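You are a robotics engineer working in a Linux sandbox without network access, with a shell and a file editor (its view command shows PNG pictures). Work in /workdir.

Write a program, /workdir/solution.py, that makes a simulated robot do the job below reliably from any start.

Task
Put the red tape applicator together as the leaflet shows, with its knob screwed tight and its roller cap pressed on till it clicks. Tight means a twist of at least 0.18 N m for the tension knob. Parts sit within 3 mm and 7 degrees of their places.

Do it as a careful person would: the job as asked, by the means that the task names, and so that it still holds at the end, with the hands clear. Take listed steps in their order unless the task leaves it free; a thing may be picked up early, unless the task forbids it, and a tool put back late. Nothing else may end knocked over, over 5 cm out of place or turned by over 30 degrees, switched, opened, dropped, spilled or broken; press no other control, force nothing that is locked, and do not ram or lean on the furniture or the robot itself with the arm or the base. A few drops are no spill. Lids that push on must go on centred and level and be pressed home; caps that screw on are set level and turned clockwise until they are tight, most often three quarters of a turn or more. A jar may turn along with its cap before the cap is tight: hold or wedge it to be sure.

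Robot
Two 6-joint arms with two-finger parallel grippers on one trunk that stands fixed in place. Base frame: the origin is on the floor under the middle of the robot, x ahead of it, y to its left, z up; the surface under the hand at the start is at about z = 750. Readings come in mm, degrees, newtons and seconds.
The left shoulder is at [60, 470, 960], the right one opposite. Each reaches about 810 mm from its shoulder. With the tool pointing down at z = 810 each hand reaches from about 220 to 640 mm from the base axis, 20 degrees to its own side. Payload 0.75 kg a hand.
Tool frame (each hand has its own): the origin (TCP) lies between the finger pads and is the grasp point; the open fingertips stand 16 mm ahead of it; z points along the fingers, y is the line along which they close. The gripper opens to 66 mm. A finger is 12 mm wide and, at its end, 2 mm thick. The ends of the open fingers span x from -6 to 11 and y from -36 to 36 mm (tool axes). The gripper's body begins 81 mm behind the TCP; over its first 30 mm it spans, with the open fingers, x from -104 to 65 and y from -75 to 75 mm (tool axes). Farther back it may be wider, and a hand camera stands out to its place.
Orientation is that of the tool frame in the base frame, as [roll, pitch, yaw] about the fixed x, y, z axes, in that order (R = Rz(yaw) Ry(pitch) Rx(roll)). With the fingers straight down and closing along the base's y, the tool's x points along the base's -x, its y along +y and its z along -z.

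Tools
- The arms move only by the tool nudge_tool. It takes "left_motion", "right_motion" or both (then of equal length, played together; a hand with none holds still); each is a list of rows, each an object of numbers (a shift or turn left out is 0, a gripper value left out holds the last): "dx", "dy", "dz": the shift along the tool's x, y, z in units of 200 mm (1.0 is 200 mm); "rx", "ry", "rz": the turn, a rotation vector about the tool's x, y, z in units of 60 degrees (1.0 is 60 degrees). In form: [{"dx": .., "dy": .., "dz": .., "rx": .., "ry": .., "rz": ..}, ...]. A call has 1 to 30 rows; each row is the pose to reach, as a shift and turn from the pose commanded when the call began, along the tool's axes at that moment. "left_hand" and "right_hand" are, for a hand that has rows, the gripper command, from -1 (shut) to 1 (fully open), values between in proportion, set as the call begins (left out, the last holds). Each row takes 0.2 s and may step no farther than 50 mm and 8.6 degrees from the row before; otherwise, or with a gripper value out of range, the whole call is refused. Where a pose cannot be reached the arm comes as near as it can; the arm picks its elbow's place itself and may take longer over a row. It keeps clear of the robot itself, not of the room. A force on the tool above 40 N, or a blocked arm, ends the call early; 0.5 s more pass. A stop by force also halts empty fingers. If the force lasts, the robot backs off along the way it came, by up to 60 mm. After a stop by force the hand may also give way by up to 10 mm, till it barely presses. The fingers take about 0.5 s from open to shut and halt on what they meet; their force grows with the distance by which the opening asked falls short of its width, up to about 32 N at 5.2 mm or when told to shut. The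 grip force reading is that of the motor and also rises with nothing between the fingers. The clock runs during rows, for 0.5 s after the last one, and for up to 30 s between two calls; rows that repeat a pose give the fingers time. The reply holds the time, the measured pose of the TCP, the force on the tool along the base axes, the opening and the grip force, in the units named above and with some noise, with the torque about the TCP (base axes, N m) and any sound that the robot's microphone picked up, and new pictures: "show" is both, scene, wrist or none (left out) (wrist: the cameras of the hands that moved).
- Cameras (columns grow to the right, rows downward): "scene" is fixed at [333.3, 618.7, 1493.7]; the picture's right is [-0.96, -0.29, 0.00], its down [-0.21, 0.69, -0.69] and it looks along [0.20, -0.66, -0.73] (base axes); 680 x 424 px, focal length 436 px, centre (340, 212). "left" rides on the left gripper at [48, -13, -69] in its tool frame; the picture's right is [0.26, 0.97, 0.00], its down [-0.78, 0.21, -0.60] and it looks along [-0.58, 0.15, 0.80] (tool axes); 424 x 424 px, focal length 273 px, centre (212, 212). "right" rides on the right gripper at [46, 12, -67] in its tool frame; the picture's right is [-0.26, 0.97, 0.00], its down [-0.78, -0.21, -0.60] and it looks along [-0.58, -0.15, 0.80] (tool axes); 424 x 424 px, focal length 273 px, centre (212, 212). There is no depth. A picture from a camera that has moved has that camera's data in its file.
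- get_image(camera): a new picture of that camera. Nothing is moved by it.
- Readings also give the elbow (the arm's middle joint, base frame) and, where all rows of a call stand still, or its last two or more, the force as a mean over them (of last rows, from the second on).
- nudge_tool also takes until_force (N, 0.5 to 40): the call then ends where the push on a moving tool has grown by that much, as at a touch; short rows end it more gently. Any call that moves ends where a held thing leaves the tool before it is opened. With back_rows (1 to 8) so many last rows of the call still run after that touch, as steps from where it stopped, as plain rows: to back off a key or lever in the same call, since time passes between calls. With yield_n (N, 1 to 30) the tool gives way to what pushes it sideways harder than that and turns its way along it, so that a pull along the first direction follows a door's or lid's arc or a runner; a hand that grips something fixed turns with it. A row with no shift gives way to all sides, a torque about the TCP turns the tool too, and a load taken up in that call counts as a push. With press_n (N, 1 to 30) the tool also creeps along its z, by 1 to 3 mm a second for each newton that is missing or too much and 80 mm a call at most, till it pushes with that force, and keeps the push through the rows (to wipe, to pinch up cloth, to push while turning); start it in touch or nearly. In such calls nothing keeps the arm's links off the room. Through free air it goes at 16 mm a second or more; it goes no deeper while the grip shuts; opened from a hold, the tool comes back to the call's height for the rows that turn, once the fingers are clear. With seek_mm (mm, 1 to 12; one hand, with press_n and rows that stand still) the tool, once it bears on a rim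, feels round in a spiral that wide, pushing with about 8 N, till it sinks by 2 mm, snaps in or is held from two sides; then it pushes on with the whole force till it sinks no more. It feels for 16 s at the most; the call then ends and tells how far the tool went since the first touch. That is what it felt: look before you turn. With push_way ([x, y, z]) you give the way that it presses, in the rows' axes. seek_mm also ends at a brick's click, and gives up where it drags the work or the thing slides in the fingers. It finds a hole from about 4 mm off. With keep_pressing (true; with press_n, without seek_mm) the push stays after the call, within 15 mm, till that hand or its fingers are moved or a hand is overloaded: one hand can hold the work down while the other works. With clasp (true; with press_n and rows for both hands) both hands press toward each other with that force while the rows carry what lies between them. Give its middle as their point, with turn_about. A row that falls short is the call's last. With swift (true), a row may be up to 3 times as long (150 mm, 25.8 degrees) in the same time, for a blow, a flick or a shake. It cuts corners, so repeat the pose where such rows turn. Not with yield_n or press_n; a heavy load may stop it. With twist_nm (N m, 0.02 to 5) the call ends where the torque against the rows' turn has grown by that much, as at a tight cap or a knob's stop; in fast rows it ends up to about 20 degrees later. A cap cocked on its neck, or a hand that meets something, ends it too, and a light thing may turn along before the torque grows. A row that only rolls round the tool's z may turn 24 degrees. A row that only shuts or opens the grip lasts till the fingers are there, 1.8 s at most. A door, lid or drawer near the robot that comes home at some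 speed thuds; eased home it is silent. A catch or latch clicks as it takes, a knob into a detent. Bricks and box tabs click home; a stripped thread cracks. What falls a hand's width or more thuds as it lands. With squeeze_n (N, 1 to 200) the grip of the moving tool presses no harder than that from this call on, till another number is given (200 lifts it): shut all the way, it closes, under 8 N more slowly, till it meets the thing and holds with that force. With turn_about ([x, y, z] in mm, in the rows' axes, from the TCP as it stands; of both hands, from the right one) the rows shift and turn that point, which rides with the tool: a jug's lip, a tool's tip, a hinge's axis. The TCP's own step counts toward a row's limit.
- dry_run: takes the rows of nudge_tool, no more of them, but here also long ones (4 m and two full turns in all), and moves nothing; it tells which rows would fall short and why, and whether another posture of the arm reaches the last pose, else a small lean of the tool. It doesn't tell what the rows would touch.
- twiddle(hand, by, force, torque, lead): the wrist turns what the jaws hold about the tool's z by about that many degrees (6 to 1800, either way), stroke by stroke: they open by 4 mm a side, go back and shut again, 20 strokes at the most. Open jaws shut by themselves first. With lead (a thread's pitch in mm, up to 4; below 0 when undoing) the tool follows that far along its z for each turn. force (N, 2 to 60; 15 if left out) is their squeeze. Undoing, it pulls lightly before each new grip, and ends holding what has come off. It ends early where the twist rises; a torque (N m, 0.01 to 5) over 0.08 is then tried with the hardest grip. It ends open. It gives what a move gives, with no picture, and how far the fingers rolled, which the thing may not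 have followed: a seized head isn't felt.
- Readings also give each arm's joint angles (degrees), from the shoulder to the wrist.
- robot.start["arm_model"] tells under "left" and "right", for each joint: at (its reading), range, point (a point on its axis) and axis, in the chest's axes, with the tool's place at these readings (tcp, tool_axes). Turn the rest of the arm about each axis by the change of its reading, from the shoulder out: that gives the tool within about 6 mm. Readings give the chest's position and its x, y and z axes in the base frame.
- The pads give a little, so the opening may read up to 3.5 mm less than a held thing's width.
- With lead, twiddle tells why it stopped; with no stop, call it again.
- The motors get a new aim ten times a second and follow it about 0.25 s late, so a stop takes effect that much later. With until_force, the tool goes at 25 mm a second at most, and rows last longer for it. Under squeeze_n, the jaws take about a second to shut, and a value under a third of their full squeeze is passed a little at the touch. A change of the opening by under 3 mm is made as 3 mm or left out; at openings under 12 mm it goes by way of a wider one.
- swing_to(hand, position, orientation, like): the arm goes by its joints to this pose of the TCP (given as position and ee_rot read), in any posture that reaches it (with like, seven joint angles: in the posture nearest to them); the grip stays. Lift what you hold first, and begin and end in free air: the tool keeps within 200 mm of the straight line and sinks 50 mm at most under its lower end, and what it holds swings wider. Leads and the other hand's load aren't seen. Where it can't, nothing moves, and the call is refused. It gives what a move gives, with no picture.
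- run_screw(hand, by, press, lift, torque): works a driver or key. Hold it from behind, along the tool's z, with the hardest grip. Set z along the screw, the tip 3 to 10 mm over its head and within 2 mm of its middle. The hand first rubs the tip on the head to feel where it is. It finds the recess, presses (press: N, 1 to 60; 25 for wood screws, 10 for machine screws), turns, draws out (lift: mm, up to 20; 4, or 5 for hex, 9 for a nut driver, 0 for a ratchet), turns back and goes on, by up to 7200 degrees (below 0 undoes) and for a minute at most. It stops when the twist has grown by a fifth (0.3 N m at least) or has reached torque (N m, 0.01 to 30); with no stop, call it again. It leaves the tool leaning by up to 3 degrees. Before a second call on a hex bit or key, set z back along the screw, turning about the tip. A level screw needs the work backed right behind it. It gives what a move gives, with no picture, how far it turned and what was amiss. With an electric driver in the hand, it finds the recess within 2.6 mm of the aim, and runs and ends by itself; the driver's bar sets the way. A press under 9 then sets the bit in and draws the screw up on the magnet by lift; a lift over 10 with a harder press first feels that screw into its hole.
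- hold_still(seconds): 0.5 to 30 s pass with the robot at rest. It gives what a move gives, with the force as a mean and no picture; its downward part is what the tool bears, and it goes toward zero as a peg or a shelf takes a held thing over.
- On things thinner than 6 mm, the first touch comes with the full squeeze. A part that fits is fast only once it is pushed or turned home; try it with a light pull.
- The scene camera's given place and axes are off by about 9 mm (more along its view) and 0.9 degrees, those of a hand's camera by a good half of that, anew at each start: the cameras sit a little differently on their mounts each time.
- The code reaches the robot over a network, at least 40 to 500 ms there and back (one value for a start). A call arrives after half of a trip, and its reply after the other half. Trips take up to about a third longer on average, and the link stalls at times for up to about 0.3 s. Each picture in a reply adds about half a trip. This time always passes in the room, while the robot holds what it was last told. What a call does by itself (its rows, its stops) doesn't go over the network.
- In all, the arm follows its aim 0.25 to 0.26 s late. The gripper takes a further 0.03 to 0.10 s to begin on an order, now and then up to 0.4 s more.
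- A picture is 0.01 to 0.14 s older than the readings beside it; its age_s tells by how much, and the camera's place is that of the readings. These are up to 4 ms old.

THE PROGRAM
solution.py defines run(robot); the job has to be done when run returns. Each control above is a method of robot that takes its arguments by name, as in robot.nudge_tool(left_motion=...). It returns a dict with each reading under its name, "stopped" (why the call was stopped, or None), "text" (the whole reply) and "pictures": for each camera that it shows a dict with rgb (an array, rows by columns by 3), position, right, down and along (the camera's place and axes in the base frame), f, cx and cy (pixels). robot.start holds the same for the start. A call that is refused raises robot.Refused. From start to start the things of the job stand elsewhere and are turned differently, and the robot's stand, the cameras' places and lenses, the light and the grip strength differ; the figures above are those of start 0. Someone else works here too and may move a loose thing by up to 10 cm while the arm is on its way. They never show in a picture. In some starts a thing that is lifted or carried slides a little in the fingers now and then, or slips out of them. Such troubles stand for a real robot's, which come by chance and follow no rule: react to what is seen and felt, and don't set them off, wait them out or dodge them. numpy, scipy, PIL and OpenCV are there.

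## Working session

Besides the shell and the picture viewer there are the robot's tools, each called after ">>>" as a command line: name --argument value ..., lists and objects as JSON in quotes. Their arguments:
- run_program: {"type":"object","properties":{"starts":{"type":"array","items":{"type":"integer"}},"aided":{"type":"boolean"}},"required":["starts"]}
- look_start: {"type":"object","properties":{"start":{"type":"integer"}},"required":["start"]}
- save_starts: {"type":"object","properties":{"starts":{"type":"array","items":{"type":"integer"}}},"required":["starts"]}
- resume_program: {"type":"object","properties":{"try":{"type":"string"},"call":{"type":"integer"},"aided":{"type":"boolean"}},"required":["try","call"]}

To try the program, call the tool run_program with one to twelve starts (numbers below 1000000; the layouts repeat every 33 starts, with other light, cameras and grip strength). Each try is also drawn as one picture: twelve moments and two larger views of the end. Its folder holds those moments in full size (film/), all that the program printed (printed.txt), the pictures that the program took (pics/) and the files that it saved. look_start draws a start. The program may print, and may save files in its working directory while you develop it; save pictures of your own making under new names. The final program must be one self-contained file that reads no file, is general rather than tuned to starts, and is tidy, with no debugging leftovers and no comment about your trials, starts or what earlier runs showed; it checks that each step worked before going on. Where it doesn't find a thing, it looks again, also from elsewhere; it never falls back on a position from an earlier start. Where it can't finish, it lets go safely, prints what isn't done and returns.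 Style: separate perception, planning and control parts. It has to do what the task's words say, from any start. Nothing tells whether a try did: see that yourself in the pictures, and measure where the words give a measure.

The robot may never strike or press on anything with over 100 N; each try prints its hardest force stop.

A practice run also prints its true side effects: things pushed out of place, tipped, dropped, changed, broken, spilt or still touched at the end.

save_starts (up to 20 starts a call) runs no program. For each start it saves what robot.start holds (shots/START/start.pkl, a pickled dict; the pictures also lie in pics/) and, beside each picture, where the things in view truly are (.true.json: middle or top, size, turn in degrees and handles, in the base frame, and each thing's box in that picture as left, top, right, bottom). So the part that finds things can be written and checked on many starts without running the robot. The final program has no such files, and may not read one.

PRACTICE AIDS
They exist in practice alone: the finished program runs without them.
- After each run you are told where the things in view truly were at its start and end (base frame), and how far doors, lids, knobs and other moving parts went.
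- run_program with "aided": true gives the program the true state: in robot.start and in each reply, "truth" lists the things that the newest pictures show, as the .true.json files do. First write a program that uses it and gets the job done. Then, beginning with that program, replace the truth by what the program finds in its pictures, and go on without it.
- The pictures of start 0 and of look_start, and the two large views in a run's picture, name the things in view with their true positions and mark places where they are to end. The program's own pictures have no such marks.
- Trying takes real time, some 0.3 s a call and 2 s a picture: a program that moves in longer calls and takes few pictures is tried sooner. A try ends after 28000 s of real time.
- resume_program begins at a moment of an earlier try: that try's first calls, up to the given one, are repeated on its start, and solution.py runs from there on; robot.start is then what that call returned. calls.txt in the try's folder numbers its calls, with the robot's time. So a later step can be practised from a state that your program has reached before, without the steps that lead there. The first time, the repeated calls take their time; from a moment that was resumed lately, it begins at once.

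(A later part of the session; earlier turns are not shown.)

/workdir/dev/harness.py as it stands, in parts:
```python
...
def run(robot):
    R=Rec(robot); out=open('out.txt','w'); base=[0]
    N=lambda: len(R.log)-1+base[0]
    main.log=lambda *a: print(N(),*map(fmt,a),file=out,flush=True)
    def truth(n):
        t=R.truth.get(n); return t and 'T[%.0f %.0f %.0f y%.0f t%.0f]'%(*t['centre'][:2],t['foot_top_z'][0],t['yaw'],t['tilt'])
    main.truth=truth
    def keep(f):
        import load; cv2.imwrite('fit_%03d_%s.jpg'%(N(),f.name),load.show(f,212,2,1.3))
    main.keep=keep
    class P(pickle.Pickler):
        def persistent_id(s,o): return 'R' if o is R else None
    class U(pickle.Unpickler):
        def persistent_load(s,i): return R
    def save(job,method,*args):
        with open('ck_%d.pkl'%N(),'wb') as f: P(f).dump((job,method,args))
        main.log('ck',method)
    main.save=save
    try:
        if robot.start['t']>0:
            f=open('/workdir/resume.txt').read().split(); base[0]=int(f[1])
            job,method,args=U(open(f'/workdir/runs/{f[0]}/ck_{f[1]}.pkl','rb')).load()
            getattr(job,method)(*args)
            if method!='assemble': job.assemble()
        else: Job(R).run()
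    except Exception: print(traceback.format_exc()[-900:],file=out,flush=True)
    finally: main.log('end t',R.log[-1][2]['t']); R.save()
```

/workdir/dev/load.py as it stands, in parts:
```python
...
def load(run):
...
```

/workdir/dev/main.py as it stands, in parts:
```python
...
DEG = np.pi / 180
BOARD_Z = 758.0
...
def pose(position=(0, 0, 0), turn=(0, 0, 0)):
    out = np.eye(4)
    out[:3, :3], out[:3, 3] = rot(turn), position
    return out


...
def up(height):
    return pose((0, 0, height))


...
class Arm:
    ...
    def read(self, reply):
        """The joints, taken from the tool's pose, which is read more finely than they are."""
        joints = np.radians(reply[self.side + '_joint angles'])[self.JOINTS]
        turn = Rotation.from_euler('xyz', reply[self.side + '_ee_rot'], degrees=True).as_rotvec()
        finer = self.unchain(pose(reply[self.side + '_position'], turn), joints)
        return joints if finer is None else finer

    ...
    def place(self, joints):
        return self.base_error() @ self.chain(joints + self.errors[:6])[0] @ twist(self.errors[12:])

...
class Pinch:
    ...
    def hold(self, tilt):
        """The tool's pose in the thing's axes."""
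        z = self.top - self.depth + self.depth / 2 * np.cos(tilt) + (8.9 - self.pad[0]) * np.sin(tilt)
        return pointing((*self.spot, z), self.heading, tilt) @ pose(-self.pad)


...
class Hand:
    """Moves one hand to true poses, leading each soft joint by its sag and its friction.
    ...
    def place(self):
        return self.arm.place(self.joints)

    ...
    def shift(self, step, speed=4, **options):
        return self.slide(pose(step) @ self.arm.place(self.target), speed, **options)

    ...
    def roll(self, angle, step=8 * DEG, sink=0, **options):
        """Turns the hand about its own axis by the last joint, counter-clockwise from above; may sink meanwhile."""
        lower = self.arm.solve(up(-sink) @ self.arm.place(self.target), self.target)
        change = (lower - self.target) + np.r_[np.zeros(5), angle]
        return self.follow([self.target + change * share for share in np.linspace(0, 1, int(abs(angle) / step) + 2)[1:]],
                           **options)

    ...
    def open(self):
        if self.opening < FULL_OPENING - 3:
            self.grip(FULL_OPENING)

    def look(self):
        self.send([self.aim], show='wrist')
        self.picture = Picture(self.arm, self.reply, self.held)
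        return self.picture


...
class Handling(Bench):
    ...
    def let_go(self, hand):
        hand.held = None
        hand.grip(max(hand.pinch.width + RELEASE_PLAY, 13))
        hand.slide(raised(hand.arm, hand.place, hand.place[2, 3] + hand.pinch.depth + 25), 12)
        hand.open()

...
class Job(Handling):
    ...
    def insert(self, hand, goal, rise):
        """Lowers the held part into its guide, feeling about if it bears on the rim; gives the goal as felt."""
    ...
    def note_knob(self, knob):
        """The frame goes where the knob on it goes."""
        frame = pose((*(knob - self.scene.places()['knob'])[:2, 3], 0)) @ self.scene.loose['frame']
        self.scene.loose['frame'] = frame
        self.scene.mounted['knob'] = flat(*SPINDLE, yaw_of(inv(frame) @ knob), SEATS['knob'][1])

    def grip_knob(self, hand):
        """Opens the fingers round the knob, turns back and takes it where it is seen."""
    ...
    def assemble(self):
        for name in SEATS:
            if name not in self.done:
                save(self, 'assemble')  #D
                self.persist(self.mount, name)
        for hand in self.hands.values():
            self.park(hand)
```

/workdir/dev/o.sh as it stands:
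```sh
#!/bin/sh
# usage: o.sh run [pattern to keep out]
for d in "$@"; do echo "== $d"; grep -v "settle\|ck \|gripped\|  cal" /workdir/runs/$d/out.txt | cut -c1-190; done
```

View /workdir/v/m.png

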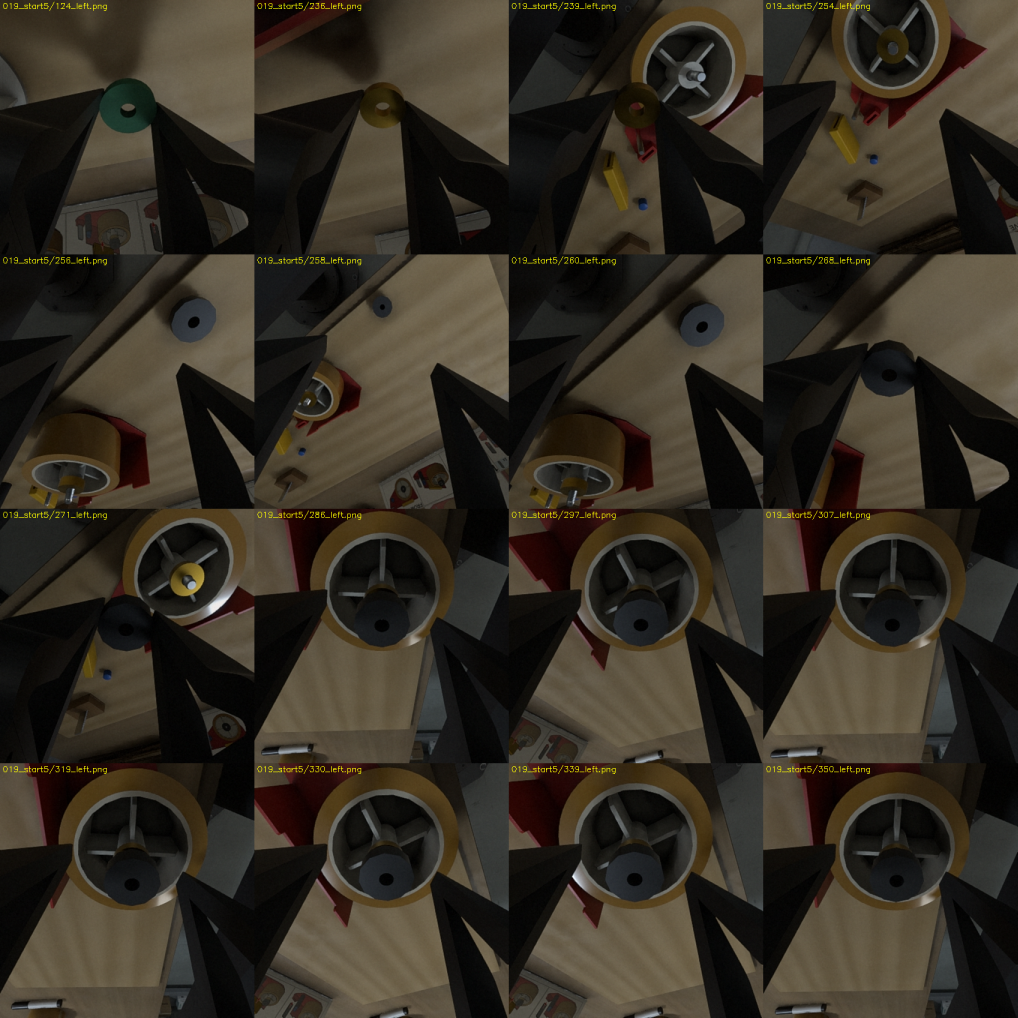

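```bash
cd /workdir && for s in 1 3 4; do echo $s; grep tight runs/019_start$s/out.txt | tail -13 | cut -c1-80; done;  dev/o.sh 019_start5 | awk '($1>=366)' | cut -c1-130 | grep -v "in hand" | awk '!/tight/ || $1<380 || NR%3==0'; python3 - <<'E'
import pickle
for s in (1,3,4,5):
    L=pickle.load(open(f'/workdir/runs/019_start{s}/log.pkl','rb'))
    print(s,[(i,r['left_gripper_width'],r['left_grasp_force']) for i,(n,k,r) in enumerate(L) if i in (300,320,368,370,372,374,375,376,377,378)])
E
```

```text
1
318    tight -72.34 0.02 [308.1 25.8 831.0] (-2.30 4.20 12.70)
319    tight -80.55 0.04 [308.4 25.8 830.8] (-2.50 6.30 12.40)
320    tight -88.28 0.08 [308.5 25.7 830.7] (1.50 -1.40 11.20)
321    tight -96.25 0.07 [308.6 25.7 830.7] (-0.60 3.30 13.00)
322    tight -104.44 0.12 [308.6 25.6 830.7] (1.70 -3.10 13.30)
323    tight -107.15 0.14 [308.7 25.6 830.6] (2.10 -1.80 15.00)
324    tight -110.11 0.18 [308.9 25.5 830.6] (0.80 -3.60 17.60)
325    tight -113.09 0.19 [309.0 25.3 830.7] (-0.50 -0.90 18.80)
326    tight -116.27 0.20 [309.0 25.2 830.7] (-5.20 10.00 20.20)
327    tight -118.93 0.24 [309.3 25.0 830.6] (-1.40 1.90 24.30)
328    tight -122.41 0.24 [309.4 24.8 830.6] (-4.50 5.30 24.60)
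329    tight -124.94 0.32 [309.6 24.7 830.5] (-2.30 2.70 23.50)
330    tight -128.08 0.43 [309.8 24.4 830.5] (-0.80 1.50 24.30)
3
334    tight -101.69 0.01 [370.4 14.7 829.8] (-0.90 0.30 9.70)
335    tight -109.56 0.06 [370.5 14.6 829.7] (-0.90 1.10 10.10)
336    tight -117.26 0.10 [370.7 14.4 829.7] (1.60 -2.60 9.50)
337    tight -125.50 0.06 [371.0 14.4 829.6] (5.00 -5.30 9.50)
338    tight -133.27 0.17 [370.4 14.2 829.5] (-0.50 1.20 7.70)
339    tight -136.26 0.18 [370.4 14.2 829.2] (-2.10 2.50 9.90)
340    tight -139.54 0.19 [370.4 14.1 829.0] (4.00 -4.50 14.10)
341    tight -142.25 0.22 [370.7 13.8 828.8] (-4.70 6.50 13.60)
342    tight -145.19 0.27 [370.8 13.7 828.5] (-4.40 6.80 15.00)
343    tight -148.50 0.29 [370.9 13.6 828.3] (-4.80 6.30 17.30)
344    tight -151.29 0.28 [372.3 12.1 828.3] (1.40 -2.20 16.40)
345    tight -154.23 0.35 [372.5 11.8 828.2] (-1.20 1.40 15.00)
346    tight -157.11 0.33 [372.8 11.1 828.0] (-1.80 1.90 14.30)
4
321    tight -75.42 0.07 [387.6 30.0 830.6] (-1.80 2.60 9.10)
322    tight -83.51 0.02 [387.5 30.1 830.5] (-1.70 4.10 9.10)
323    tight -91.43 0.05 [387.5 30.1 830.5] (0.80 0.80 9.30)
324    tight -99.06 0.17 [387.6 29.8 830.4] (-0.60 2.30 11.10)
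325    tight -102.26 0.18 [387.8 29.6 830.4] (1.70 -0.60 14.80)
326    tight -105.06 0.19 [388.2 29.1 830.5] (1.20 -1.90 14.40)
327    tight -107.81 0.23 [388.6 28.7 830.2] (0.60 0.30 15.80)
328    tight -111.13 0.31 [389.1 28.5 829.9] (-4.00 5.30 17.30)
329    tight -113.57 0.30 [389.7 27.9 829.7] (1.60 -2.30 20.70)
330    tight -116.94 0.32 [389.9 27.5 829.6] (-6.60 9.40 17.60)
331    tight -119.95 0.31 [390.4 26.9 829.2] (-5.50 6.10 16.60)
332    tight -122.95 0.34 [390.6 26.4 829.1] (-2.60 3.20 17.10)
333    tight -125.85 0.37 [390.9 25.5 829.1] (1.70 -3.70 17.00)
== 019_start5
366    tight 89.68 0.09 [307.5 27.9 828.7] (-4.80 10.90 9.40)
367    tight 81.67 0.17 [307.6 27.4 828.0] (-4.10 6.00 7.70)
368    tight 78.41 0.14 [307.8 27.0 826.6] (-1.30 2.10 10.40)
369    tight 75.99 0.15 [307.9 26.9 826.1] (-2.70 5.30 12.80)
370    tight 72.80 0.18 [307.7 27.2 824.7] (-5.50 8.10 14.40)
371    tight 69.68 0.15 [307.8 27.1 823.3] (-4.00 8.50 16.20)
372    tight 66.73 0.17 [309.4 25.1 822.8] (-0.90 0.90 17.40)
373    tight 63.63 0.17 [309.3 25.0 822.0] (-1.30 1.50 16.10)
374    tight 61.28 0.30 [309.4 25.0 821.8] (-0.60 0.30 15.20)
375    tight 58.11 0.32 [309.1 25.1 821.5] (-1.80 0.70 14.60)
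376    tight 54.38 0.00 [307.8 25.5 820.0] (-1.20 0.80 12.60)
377 SETBACK the knob is not between the fingers
379 MOUNT knob
385    knob [0.0 0.4 -0.7] -0.99 0.12 0.10 T[309 20 830 y-30 t0] T[314 -8 758 y-104 t0]
385 SETBACK the knob is not where it was
386 MOUNT knob
389   search frame [319.7 4.3 758.0] [318.4 -1.5 757.5] T[314 -8 758 y-104 t0]
394    knob [-0.1 -0.8 0.3] -4.33 0.47 0.44 T[309 20 830 y-30 t0] T[314 -8 758 y-104 t0]
394 SETBACK the knob is not where it was
395 MOUNT knob
399   search frame [318.4 -1.5 758.0] [318.5 -1.3 757.7] T[314 -8 758 y-104 t0]
406    knob [-0.2 -1.0 0.2] 5.25 0.54 0.54 T[309 20 830 y-30 t0] T[314 -8 758 y-104 t0]
413    tight 119.14 0.15 [315.2 21.8 828.9] (0.80 -3.50 11.60)
416    tight 109.70 0.06 [315.5 21.8 826.5] (-1.60 2.50 13.80)
419    tight 91.34 0.32 [315.4 21.3 821.9] (-0.90 -0.40 11.70)
422 SETBACK the knob is not between the fingers
424 MOUNT knob
430    knob [1.8 -0.9 2.8] -4.69 0.28 0.19 T[311 17 833 y-38 t16] T[313 -21 750 y-113 t16]
430 SETBACK the knob is not where it was
  File "solution.py", line 34, in run
    else: Job(R).run()
          ~~~~~~~~~~^^
  File "/workdir/dev/main.py", line 1738, in run
    self.assemble()
    ~~~~~~~~~~~~~^^
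  File "/workdir/dev/main.py", line 1744, in assemble
    self.persist(self.mount, name)
    ~~~~~~~~~~~~^^^^^^^^^^^^^^^^^^
  File "/workdir/dev/main.py", line 1733, in persist
    raise Trouble('too many setbacks')
main.Trouble: too many setbacks
430 end t 968.20
1 [(300, 29.5, 32.9), (320, 29.5, 32.9), (368, 65.5, 0.1), (370, 65.5, 0.0), (372, 65.5, 0.1), (374, 65.5, 0.1), (375, 65.5, 0.0), (376, 65.5, 0.0), (377, 65.5, 0.0), (378, 65.5, 0.1)]
3 [(300, 65.9, 0.1), (320, 30.2, 33.2), (368, 65.5, 0.1), (370, 65.5, 0.1), (372, 65.5, 0.0), (374, 65.5, 0.1), (375, 65.5, 0.0), (376, 65.5, 0.1), (377, 65.5, 0.2), (378, 65.5, 0.1)]
4 [(300, 29.5, 32.6), (320, 29.5, 32.7), (368, 65.5, 0.0), (370, 65.5, 0.1), (372, 65.5, 0.0), (374, 65.5, 0.0), (375, 65.5, 0.0), (376, 65.5, 0.0), (377, 65.5, 0.0), (378, 65.5, 0.0)]
5 [(300, 31.0, 22.0), (320, 30.2, 21.9), (368, 29.6, 20.8), (370, 29.9, 21.5), (372, 29.9, 20.9), (374, 29.9, 21.0), (375, 29.9, 21.0), (376, 29.9, 20.8), (377, 27.8, 20.8), (378, 38.0, 0.1)]
```

```bash
cd /workdir && cat > dev/replay.py <<'E'
"""replay.py run ck call : runs the job from checkpoint ck against the recorded replies, saves its state after `call`"""
import sys,pickle; sys.path.insert(0,'/workdir/dev')
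import main; from main import *
run,ck,end=sys.argv[1],int(sys.argv[2]),int(sys.argv[3])
L=pickle.load(open(f'/workdir/runs/{run}/log.pkl','rb'))
class Stop(BaseException): pass
class R:
    i=ck
    def nudge_tool(s,**k):
        s.i+=1; assert set(k)==set(L[s.i][1]),(s.i,k,L[s.i][1]); return L[s.i][2]
r=R()
class U(pickle.Unpickler):
    def persistent_load(s,i): return r
    def find_class(s,m,n): return Exception if n=='Refused' else super().find_class(m,n)
class P(pickle.Pickler):
    def persistent_id(s,o): return 'R' if o is r else None
for n in ('log','truth','keep','save'): setattr(main,n,lambda *a:None)
job,method,args=U(open(f'/workdir/runs/{run}/ck_{ck}.pkl','rb')).load()
cg=Hand.check_grip
def chk(s):
    if r.i>=end: raise Stop
    cg(s)
Hand.check_grip=chk
try: job.assemble()
except Stop:
    with open(f'/workdir/runs/{run}/ck_{end}.pkl','wb') as f: P(f).dump((job,'assemble',()))
    print('saved',r.i)
E
ls runs/019_start5/ck* runs/019_start1/ck* | tr '\n' ' '; dev/o.sh 019_start5 | awk '$1>=350 && $1<=362'; OMP_NUM_THREADS=1 python3 dev/replay.py 019_start5 214 353
cat > dev/exp.py <<'E'
def experiment(job,main,depth,xoff,push):
    from main import np,up,pose,DEG,level,inv,best_fit,Scene,belief,alike,wrap,yaw_of,BOARD_Z
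    log=main.log; hand=job.hands['left']; drag=np.median(job.knob_drags); log('drag',drag,job.knob_drags)
    job.note_knob(hand.place@hand.held[1]); hand.held=None; job.knob_turns=6
    hand.hold=up(11-depth)@hand.hold@pose((xoff,0,0)); hand.pinch.width=29.5; main.Hand.check_grip=lambda s:None
    job.grip_knob(hand); hand.shift((0,0,4-push)); seated=0
    while hand.target[5]>-140*DEG and seated<26:
        seated+=(hand.torque-drag>.1 or seated>0)
        hand.roll((-3 if seated else -8)*DEG,4*DEG)
        if seated: log('t',hand.joints[5]/DEG,hand.torque-drag,(hand.place@hand.held[1])[2,3],hand.opening,hand.reply['left_wrist_force'][2])
    job.let_go(hand); hand.look(); log(main.truth('knob'),main.truth('frame'))
E
python3 - <<'E'
s=open('/workdir/dev/harness.py').read()
s=s.replace("            getattr(job,method)(*args)\n","            if len(f)>2:\n                import exp; return getattr(exp,f[2])(job,main,*map(float,f[3:]))\n            getattr(job,method)(*args)\n")
s=s.replace("        def persistent_load(s,i): return R\n","        def persistent_load(s,i): return R\n")
open('/workdir/dev/harness.py','w').write(s)
E
cp dev/harness.py solution.py; echo 019_start5 353 experiment 17 0 9 > resume.txt
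```

```text
runs/019_start1/ck_108.pkl runs/019_start1/ck_122.pkl runs/019_start1/ck_136.pkl runs/019_start1/ck_147.pkl runs/019_start1/ck_167.pkl runs/019_start1/ck_180.pkl runs/019_start1/ck_197.pkl runs/019_start1/ck_208.pkl runs/019_start1/ck_336.pkl runs/019_start1/ck_349.pkl runs/019_start1/ck_366.pkl runs/019_start1/ck_375.pkl runs/019_start1/ck_394.pkl runs/019_start1/ck_407.pkl runs/019_start1/ck_427.pkl runs/019_start1/ck_437.pkl runs/019_start1/ck_47.pkl runs/019_start1/ck_91.pkl runs/019_start5/ck_108.pkl runs/019_start5/ck_120.pkl runs/019_start5/ck_139.pkl runs/019_start5/ck_156.pkl runs/019_start5/ck_167.pkl runs/019_start5/ck_185.pkl runs/019_start5/ck_197.pkl runs/019_start5/ck_214.pkl runs/019_start5/ck_227.pkl runs/019_start5/ck_44.pkl runs/019_start5/ck_94.pkl 350    tight -114.81 0.02 [309.7 30.4 828.6] (-2.40 6.60 6.10)
351    tight -122.81 -0.01 [309.7 30.2 828.5] (-4.10 5.50 6.40)
352    tight -130.93 -0.04 [309.7 30.2 828.4] (1.20 -3.00 7.70)
353    tight -138.64 0.02 [309.7 30.0 828.3] (4.00 -5.70 10.70)
357    knob [-1.3 -0.5 1.0] -2.02 0.77 0.71 T[304 25 830 y22 t0] T[310 -3 758 y-102 t0]
362    tight 121.59 0.05 [308.0 27.2 828.8] (0.80 -0.30 11.60)
saved 353
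```

>>> resume_program --try "019_start5" --call 353 --aided true

```text
start 5: the program ran to its end; ended at 871 s after 46 calls; force stops 0; side effects: none; picture: runs/020_start5/film.png
truly, at the start (base frame, mm): applicator frame middle [506.0, -49.0, 799.0], turned 92.0 degrees; brake ring middle [492.0, 246.0, 762.0], turned -42.0 degrees; tape hub middle [461.0, 129.0, 784.0], turned 61.0 degrees; parcel tape middle [309.0, 328.0, 782.0], turned -161.0 degrees; pressure collar middle [410.0, 37.0, 762.0], turned 165.0 degrees; press roller middle [297.0, -231.0, 785.0], turned 60.0 degrees; tear bar middle [463.0, -255.0, 792.0], turned -90.0 degrees; palm grip middle [340.0, -129.0, 779.0], turned -34.0 degrees; tension knob middle [265.0, 209.0, 766.0], turned 51.0 degrees; roller cap middle [410.0, -150.0, 765.0], turned -156.0 degrees; applicator board middle [405.0, -20.0, 754.0], turned -90.0 degrees; slotted holder middle [465.0, -255.0, 768.0], turned -90.0 degrees
truly, at the end (base frame, mm): applicator frame middle [291.0, -1.0, 799.0], turned -146.0 degrees; tape hub middle [305.0, 23.0, 795.0], turned 39.0 degrees; parcel tape middle [304.0, 23.0, 796.0], turned 127.0 degrees; pressure collar middle [305.0, 23.0, 826.0], turned 92.0 degrees; press roller middle [297.0, -232.0, 785.0], turned 60.0 degrees; tear bar middle [464.0, -256.0, 792.0], turned -90.0 degrees; palm grip middle [340.0, -130.0, 779.0], turned -34.0 degrees; tension knob middle [306.0, 23.0, 838.0], turned -76.0 degrees; roller cap middle [410.0, -151.0, 765.0], turned -156.0 degrees; applicator board middle [405.0, -21.0, 754.0], turned -90.0 degrees; slotted holder middle [465.0, -256.0, 768.0], turned -90.0 degrees; applicator leaflet middle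 [736.0, 122.0, 883.0], turned -86.0 degrees
truly, parts that move: used tissue carton first short base flap turns from 90 (shut) to 0 (open) degrees: -8.8 at the start, -8.8 to -8.8 on the way, -8.8 at the end; flat cup carton first short base flap turns from 90 (shut) to 0 (open) degrees: 0.1 at the start, 0.1 to 0.1 on the way, 0.1 at the end; used tissue carton second long base flap turns from 90 (shut) to 0 (open) degrees: -0 at the start, -0 to -0 on the way, -0 at the end; flat cup carton second long base flap turns from 90 (shut) to 0 (open) degrees: 0 at the start, 0 to 0 on the way, 0 at the end; flat biscuit carton first short base flap turns from 90 (shut) to 0 (open) degrees: 0.1 at the start, 0.1 to 0.1 on the way, 0.1 at the end; used tissue carton first long base flap turns from 90 (shut) to 0 (open) degrees: -9.8 at the start, -9.8 to -9.8 on the way, -9.8 at the end; flat sock carton first long base flap turns from 90 (shut) to 0 (open) degrees: 0 at the start, 0 to 0 on the way, 0 at the end; flat biscuit carton first long base flap turns from 90 (shut) to 0 (open) degrees: 0 at the start, 0 to 0 on the way, 0 at the end
```

```bash
cd /workdir; cat runs/020*/out.txt | grep -v settle | cut -c1-150
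```

```text
353 drag 0.14 (0.12 0.13 0.20 0.11 0.13 0.16 0.15 0.19)
357    knob [-1.5 -0.3 0.3] -2.56 0.83 0.75 T[304 25 830 y22 t0] T[310 -3 758 y-102 t0]
370 t 94.22 0.11 826.37 29.60 11.20
371 t 91.21 0.13 826.37 29.60 10.20
372 t 88.49 0.14 826.27 29.60 11.10
373 t 84.89 0.09 826.17 29.60 9.00
374 t 81.87 0.03 824.67 28.10 6.20
375 t 79.52 0.17 824.57 28.10 10.30
376 t 76.12 0.14 824.57 28.10 7.50
377 t 73.31 0.21 824.47 28.10 10.10
378 t 70.60 0.29 823.58 27.80 8.60
379 t 67.43 0.27 823.48 27.80 9.60
380 t 64.16 0.21 823.38 27.80 8.20
381 t 60.83 0.13 823.18 27.80 4.60
382 t 58.46 0.25 823.08 27.80 3.80
383 t 55.53 0.33 822.78 27.80 7.90
384 t 52.24 0.16 822.78 27.80 4.90
385 t 49.51 0.25 822.58 27.80 5.10
386 t 46.16 0.22 822.48 27.80 7.10
387 t 43.58 0.23 822.38 27.50 5.60
388 t 40.02 0.18 822.28 27.50 6.10
389 t 37.14 0.29 822.18 27.50 4.30
390 t 34.13 0.12 822.18 27.50 4.80
391 t 31.23 0.22 822.08 27.50 5.60
392 t 28.13 0.19 822.08 27.50 6.40
393 t 25.64 0.25 821.68 27.50 5.80
394 t 21.99 0.17 821.58 27.50 5.00
395 t 19.04 0.25 821.28 27.30 6.40
399 T[306 23 830 y-76 t0] T[291 -1 758 y-146 t0]
399 end t 870.30
```

```bash
cd /workdir && ls && wc -l src/*.py && cat build.sh && cat src/a_geometry.py src/b_things.py
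```

```text
build.sh
dev
pics
resume.txt
runs
shots
solution.py
src
start0
v
  146 src/a_geometry.py
  149 src/b_things.py
  122 src/c_arm.py
  439 src/d_perception.py
  286 src/e_planning.py
  142 src/f_control.py
  462 src/g_job.py
 1746 total
cd /workdir; cat src/[a-h]_*.py > dev/main.py
"""Puts the hand tape applicator together as its leaflet shows.

Lengths are in mm, angles in radians unless a name says otherwise, poses are 4 x 4 matrices in the base frame.
The parts of this file: geometry, models of the things and the robot, perception, planning, control, the job.
"""
from collections import namedtuple
from copy import copy
from itertools import product

import cv2
import numpy as np
from scipy.spatial.transform import Rotation

DEG = np.pi / 180
BOARD_Z = 758.0
BOARD_SIZE = (330.0, 800.0)
SIDES = {'left': 1, 'right': -1}


class Trouble(Exception):
    """A step did not work out."""


# ---------------------------------------------------------------- geometry

def rot(vector):
    return cv2.Rodrigues(np.array(vector, float))[0]


def pose(position=(0, 0, 0), turn=(0, 0, 0)):
    out = np.eye(4)
    out[:3, :3], out[:3, 3] = rot(turn), position
    return out


def flat(x, y, yaw=0.0, z=BOARD_Z):
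    return pose((x, y, z), (0, 0, yaw))


def up(height):
    return pose((0, 0, height))


def twist(six):
    return pose(six[:3], six[3:])


def untwist(matrix):
    return np.r_[matrix[:3, 3], Rotation.from_matrix(matrix[:3, :3]).as_rotvec()]


def inv(matrix):
    out = np.eye(4)
    out[:3, :3] = matrix[:3, :3].T
    out[:3, 3] = -out[:3, :3] @ matrix[:3, 3]
    return out


def apply(matrix, points):
    return np.asarray(points, float) @ matrix[:3, :3].T + matrix[:3, 3]


def adjoint(matrix):
    """Carries twists out of the frame that the matrix places."""
    turn = matrix[:3, :3]
    return np.block([[turn, np.cross(matrix[:3, 3], turn.T).T], [np.zeros((3, 3)), turn]])


def yaw_of(matrix):
    return np.arctan2(matrix[1, 0], matrix[0, 0])


def lean_of(matrix):
    return np.arccos(min(1.0, abs(matrix[2, 2])))


def level(matrix, z=None):
    """The pose set upright, at its own height or this one."""
    return flat(*matrix[:2, 3], yaw_of(matrix), matrix[2, 3] if z is None else z)


def wrap(angle, period=2 * np.pi):
    return (angle + period / 2) % period - period / 2


def norm(vectors):
    return np.linalg.norm(vectors, axis=-1)


def spread(mm, degrees):
    """Standard deviations of a pose; each argument is one number or one per axis."""
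    return np.r_[np.broadcast_to(mm, 3), np.broadcast_to(degrees, 3) * DEG]


def pointing(position, heading, tilt=0.0, roll=0.0):
    """Tool pose with the fingers down, tilted toward the heading, which is also the way its camera looks."""
    return pose(position, (0, 0, heading)) @ pose(turn=(roll, 0, 0)) @ pose(turn=(0, np.pi - tilt, 0))


def between(start, end, share):
    step = untwist(inv(start) @ end)
    return start @ twist(step * share)


def polygon(radius, sides=10, centre=(0, 0)):
    angles = np.arange(sides) * 2 * np.pi / sides
    return radius * np.c_[np.cos(angles), np.sin(angles)] + centre


def rectangle(x0, x1, y0, y1):
    return np.array([(x0, y0), (x1, y0), (x1, y1), (x0, y1)], float)


def at_height(outline, z):
    return np.c_[outline, np.full(len(outline), float(z))]


def loop(points):
    return [(points[i - 1], points[i]) for i in range(len(points))]


class Prism:
    """An upright solid over a convex, counter-clockwise outline."""

    def __init__(self, outline, bottom, top):
        self.outline, self.bottom, self.top = outline, bottom, top
        self.corners = np.r_[at_height(outline, bottom), at_height(outline, top)]
        along = np.roll(outline, -1, 0) - outline
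        outward = np.c_[along[:, 1], -along[:, 0]] / norm(along)[:, None]
        self.normals = np.r_[at_height(outward, 0), [(0, 0, 1), (0, 0, -1)]]
        self.offsets = np.r_[(outward * outline).sum(1), top, -bottom]

    def edges(self):
        low, high = np.split(self.corners, 2)
        return loop(low) + loop(high) + list(zip(low, high))

    def hides(self, eye, points, shrink=0.15):
        room = self.offsets - shrink - self.normals @ eye
        rate = (points - eye) @ self.normals.T
        rate[np.abs(rate) < 1e-9] = 1e-9
        when = room / rate
        return np.where(rate < 0, when, 0).max(1) < np.where(rate > 0, when, 1).min(1).clip(max=1)

    def distance(self, points):
        """A lower bound that is exact in front of each face; negative inside."""
        return (points @ self.normals.T - self.offsets).max(-1)


# ---------------------------------------------------------------- models of the things

class Shape:
    """A thing with its origin under its middle.

    solids: the prisms that have its colour; others: further ones; edges: the lines that show on it;
    rounds: (centre, radius, bottom, top) of round walls, whose outlines depend on the view;
    period: the turn after which it looks the same, 0 if round.
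    """

    def __init__(self, solids, edges, rounds=(), period=0, others=()):
        self.solids, self.bodies, self.edges = solids, solids + list(others), np.array(edges, float)
        self.rounds, self.period = rounds, period * DEG
        self.corners = np.vstack([solid.corners for solid in self.bodies])
        self.height, self.radius = self.corners[:, 2].max(), norm(self.corners[:, :2]).max()
        grid = at_height(np.mgrid[-96:97:12, -96:97:12].reshape(2, -1).T, 1.5)
        self.underside = np.r_[grid[self.distance(grid) < 0] * (1, 1, 0), self.corners[self.corners[:, 2] < 5]]

    def distance(self, points):
        return np.min([solid.distance(points) for solid in self.bodies], 0)

    def edges_from(self, eye):
        sides = []
        for centre, radius, bottom, top in self.rounds:
            x, y = eye[:2] - centre
            for way in (-1, 1):
                angle = np.arctan2(y, x) + way * np.arccos(min(1, radius / np.hypot(x, y)))
                point = centre + radius * np.array([np.cos(angle), np.sin(angle)])
                sides.append(((*point, bottom), (*point, top)))
        return np.r_[self.edges, np.reshape(sides, (-1, 2, 3))]


def circle(radius, z, centre=(0, 0)):
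    return loop(at_height(polygon(radius, 40 if radius > 20 else 24 if radius > 6 else 12, centre), z))


def round_shape(radius, height, bore):
    edges = circle(radius, 0) + circle(radius, height) + circle(bore, height)
    return Shape([Prism(polygon(radius, 24), 0, height)], edges, [(np.zeros(2), radius, 0, height)])


def box_shape(length, width, height, period=180):
    solid = Prism(rectangle(-length / 2, length / 2, -width / 2, width / 2), 0, height)
    return Shape([solid], solid.edges(), period=period)


def knob_shape():
    body = Prism(polygon(16, 12), 4.1, 16)
    return Shape([body, Prism(polygon(10, 12), 0, 4.1)], body.edges() + circle(4.25, 16), period=30)


def tape_shape():
    outer, inner = polygon(50.55, 64), polygon(38.3, 64)
    solids = [Prism(np.r_[outer[np.arange(k - 5, k + 1)], inner[[k, k - 5]]], 0, 48) for k in range(0, 64, 4)]
    edges = circle(50.55, 0) + circle(50.55, 48) + circle(40.7, 48) + circle(37.9, 48)
    return Shape(solids, edges, [(np.zeros(2), 50.55, 0, 48)])


def cap_shape():
    solids = [Prism(polygon(7.5, 24), 0, 11.9), Prism(polygon(5.3, 24), 0, 14)]
    return Shape(solids, circle(7.5, 0) + circle(7.5, 11.9), [(np.zeros(2), 7.5, 0, 11.9)])


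def hub_shape():
    solids = [Prism(polygon(43, 40), 0, 3), Prism(polygon(11, 24), 0, 53)]
    solids += [Prism(outline, 0, top) for half, top in ((37.1, 34), (33, 42.3))
               for outline in (rectangle(-half, half, -1.4, 1.4), rectangle(-1.4, 1.4, -half, half))]
    edges = circle(43, 3) + circle(43, 0) + circle(11, 53) + circle(4.5, 53)
    for quarter, y in product(range(4), (-1.4, 1.4)):
        fin = [(11, y, 42.3), (33, y, 42.3), (37.1, y, 34), (37.1, y, 3)]
        edges += loop(apply(flat(0, 0, quarter * 90 * DEG, 0), fin))[1:]
    return Shape(solids, edges, period=90)


SPINDLE, SPINDLE_TOP = np.array([-25.13, -11.37]), 83.0
PIN, PIN_TOP = np.array([58.03, 10.6]), 65.8
SOCKET, SOCKET_TOP = np.array([71.0, 41.7]), 19.7
NOTCH, NOTCH_FLOOR = np.array([-21.12, 50.0]), 55.67
PLATE_TOP = 2.85


def frame_shape():
    plate = np.array([(85, 51.25), (-85, 51.25), (-79.09, 0.74), (-57.02, -41.3), (-25.17, -51.25), (4.84, -39.28),
                      (72.65, 0.54), (85.3, 34.65)])
    socket = Prism(rectangle(57.15, 84.75, 36.28, 47.06), PLATE_TOP, SOCKET_TOP)
    wall = [(-80.8, PLATE_TOP), (-80.8, 61.67), (-57.53, 61.67), (-57.53, NOTCH_FLOOR), (15.29, NOTCH_FLOOR),
            (15.29, 61.67), (42.47, 61.67), (42.47, PLATE_TOP)]
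    inner, outer = (np.array([(x, y, z) for x, z in wall]) for y in (48.74, 51.25))
    edges = (loop(at_height(plate, PLATE_TOP)) + loop(at_height(plate, 0)) + socket.edges()[4:]
             + loop(at_height(rectangle(60.5, 81.5, 39.78, 43.67), SOCKET_TOP))
             + loop(inner)[1:] + loop(outer)[1:] + list(zip(inner, outer))[1:-1]
             + circle(3.15, SPINDLE_TOP, SPINDLE) + circle(2.12, PIN_TOP, PIN))
    solids = [Prism(plate, 0, PLATE_TOP), socket] + [
        Prism(rectangle(x0, x1, 48.74, 51.25), 0, top)
        for x0, x1, top in ((-80.8, 42.47, NOTCH_FLOOR), (-80.8, -57.53, 61.67), (15.29, 42.47, 61.67))]
    rods = [(SPINDLE, 3.83, 20, SPINDLE_TOP - 2), (PIN, 2.87, 20, PIN_TOP - 2)]
    others = [Prism(polygon(radius - 0.1, 12, centre), 0, top + 1) for centre, radius, _, top in rods]
    return Shape(solids, edges, rods, 360, others)


SHAPES = {
    'frame': frame_shape(),
    'ring': round_shape(16, 8, 4.5),
    'hub': hub_shape(),
    'tape': tape_shape(),
    'collar': round_shape(13.05, 8, 4.45),
    'knob': knob_shape(),
    'roller': round_shape(11, 54, 3.5),
    'cap': cap_shape(),
    'holder': box_shape(69.8, 49.8, 20),
    'bar': box_shape(19.6, 2.9, 60, 360),
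    'grip': box_shape(69.5, 12.4, 41.4),
}


# In the leaflet's order: where on the frame each part goes, the height of its seat, and the height of what guides it.
SEATS = {
    'ring': (SPINDLE, PLATE_TOP, SPINDLE_TOP),
    'hub': (SPINDLE, PLATE_TOP + 8, SPINDLE_TOP),
    'tape': (SPINDLE, PLATE_TOP + 11, PLATE_TOP + 50.3),
    'collar': (SPINDLE, PLATE_TOP + 61, SPINDLE_TOP),
    'knob': (SPINDLE, PLATE_TOP + 69, SPINDLE_TOP),
    'roller': (PIN, PLATE_TOP, PIN_TOP),
    'cap': (PIN, PLATE_TOP + 54.5, PIN_TOP),
    'bar': (SOCKET, PLATE_TOP, SOCKET_TOP),
    'grip': (NOTCH, 22.3, NOTCH_FLOOR),
}


class Scene:
    """Where the things are: loose ones in the base frame, mounted ones in the frame's axes."""

    def __init__(self):
        self.board, self.loose, self.mounted = None, {}, {}

    def places(self, **supposed):
        loose = {**self.loose, **supposed}
        on_frame = self.mounted.items() if 'frame' in loose else ()
        return {**loose, **{name: loose['frame'] @ seat for name, seat in on_frame}}

    def others(self, *names, **supposed):
        return [(name, place) for name, place in self.places(**supposed).items() if name not in (*names, *supposed)]

    def within_board(self, points):
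        """How far inside the board's border these points lie."""
        local = (points[..., :2] - self.board[:2, 3]) @ self.board[:2, :2]
        return (np.array(BOARD_SIZE) / 2 - np.abs(local)).min(-1)
```

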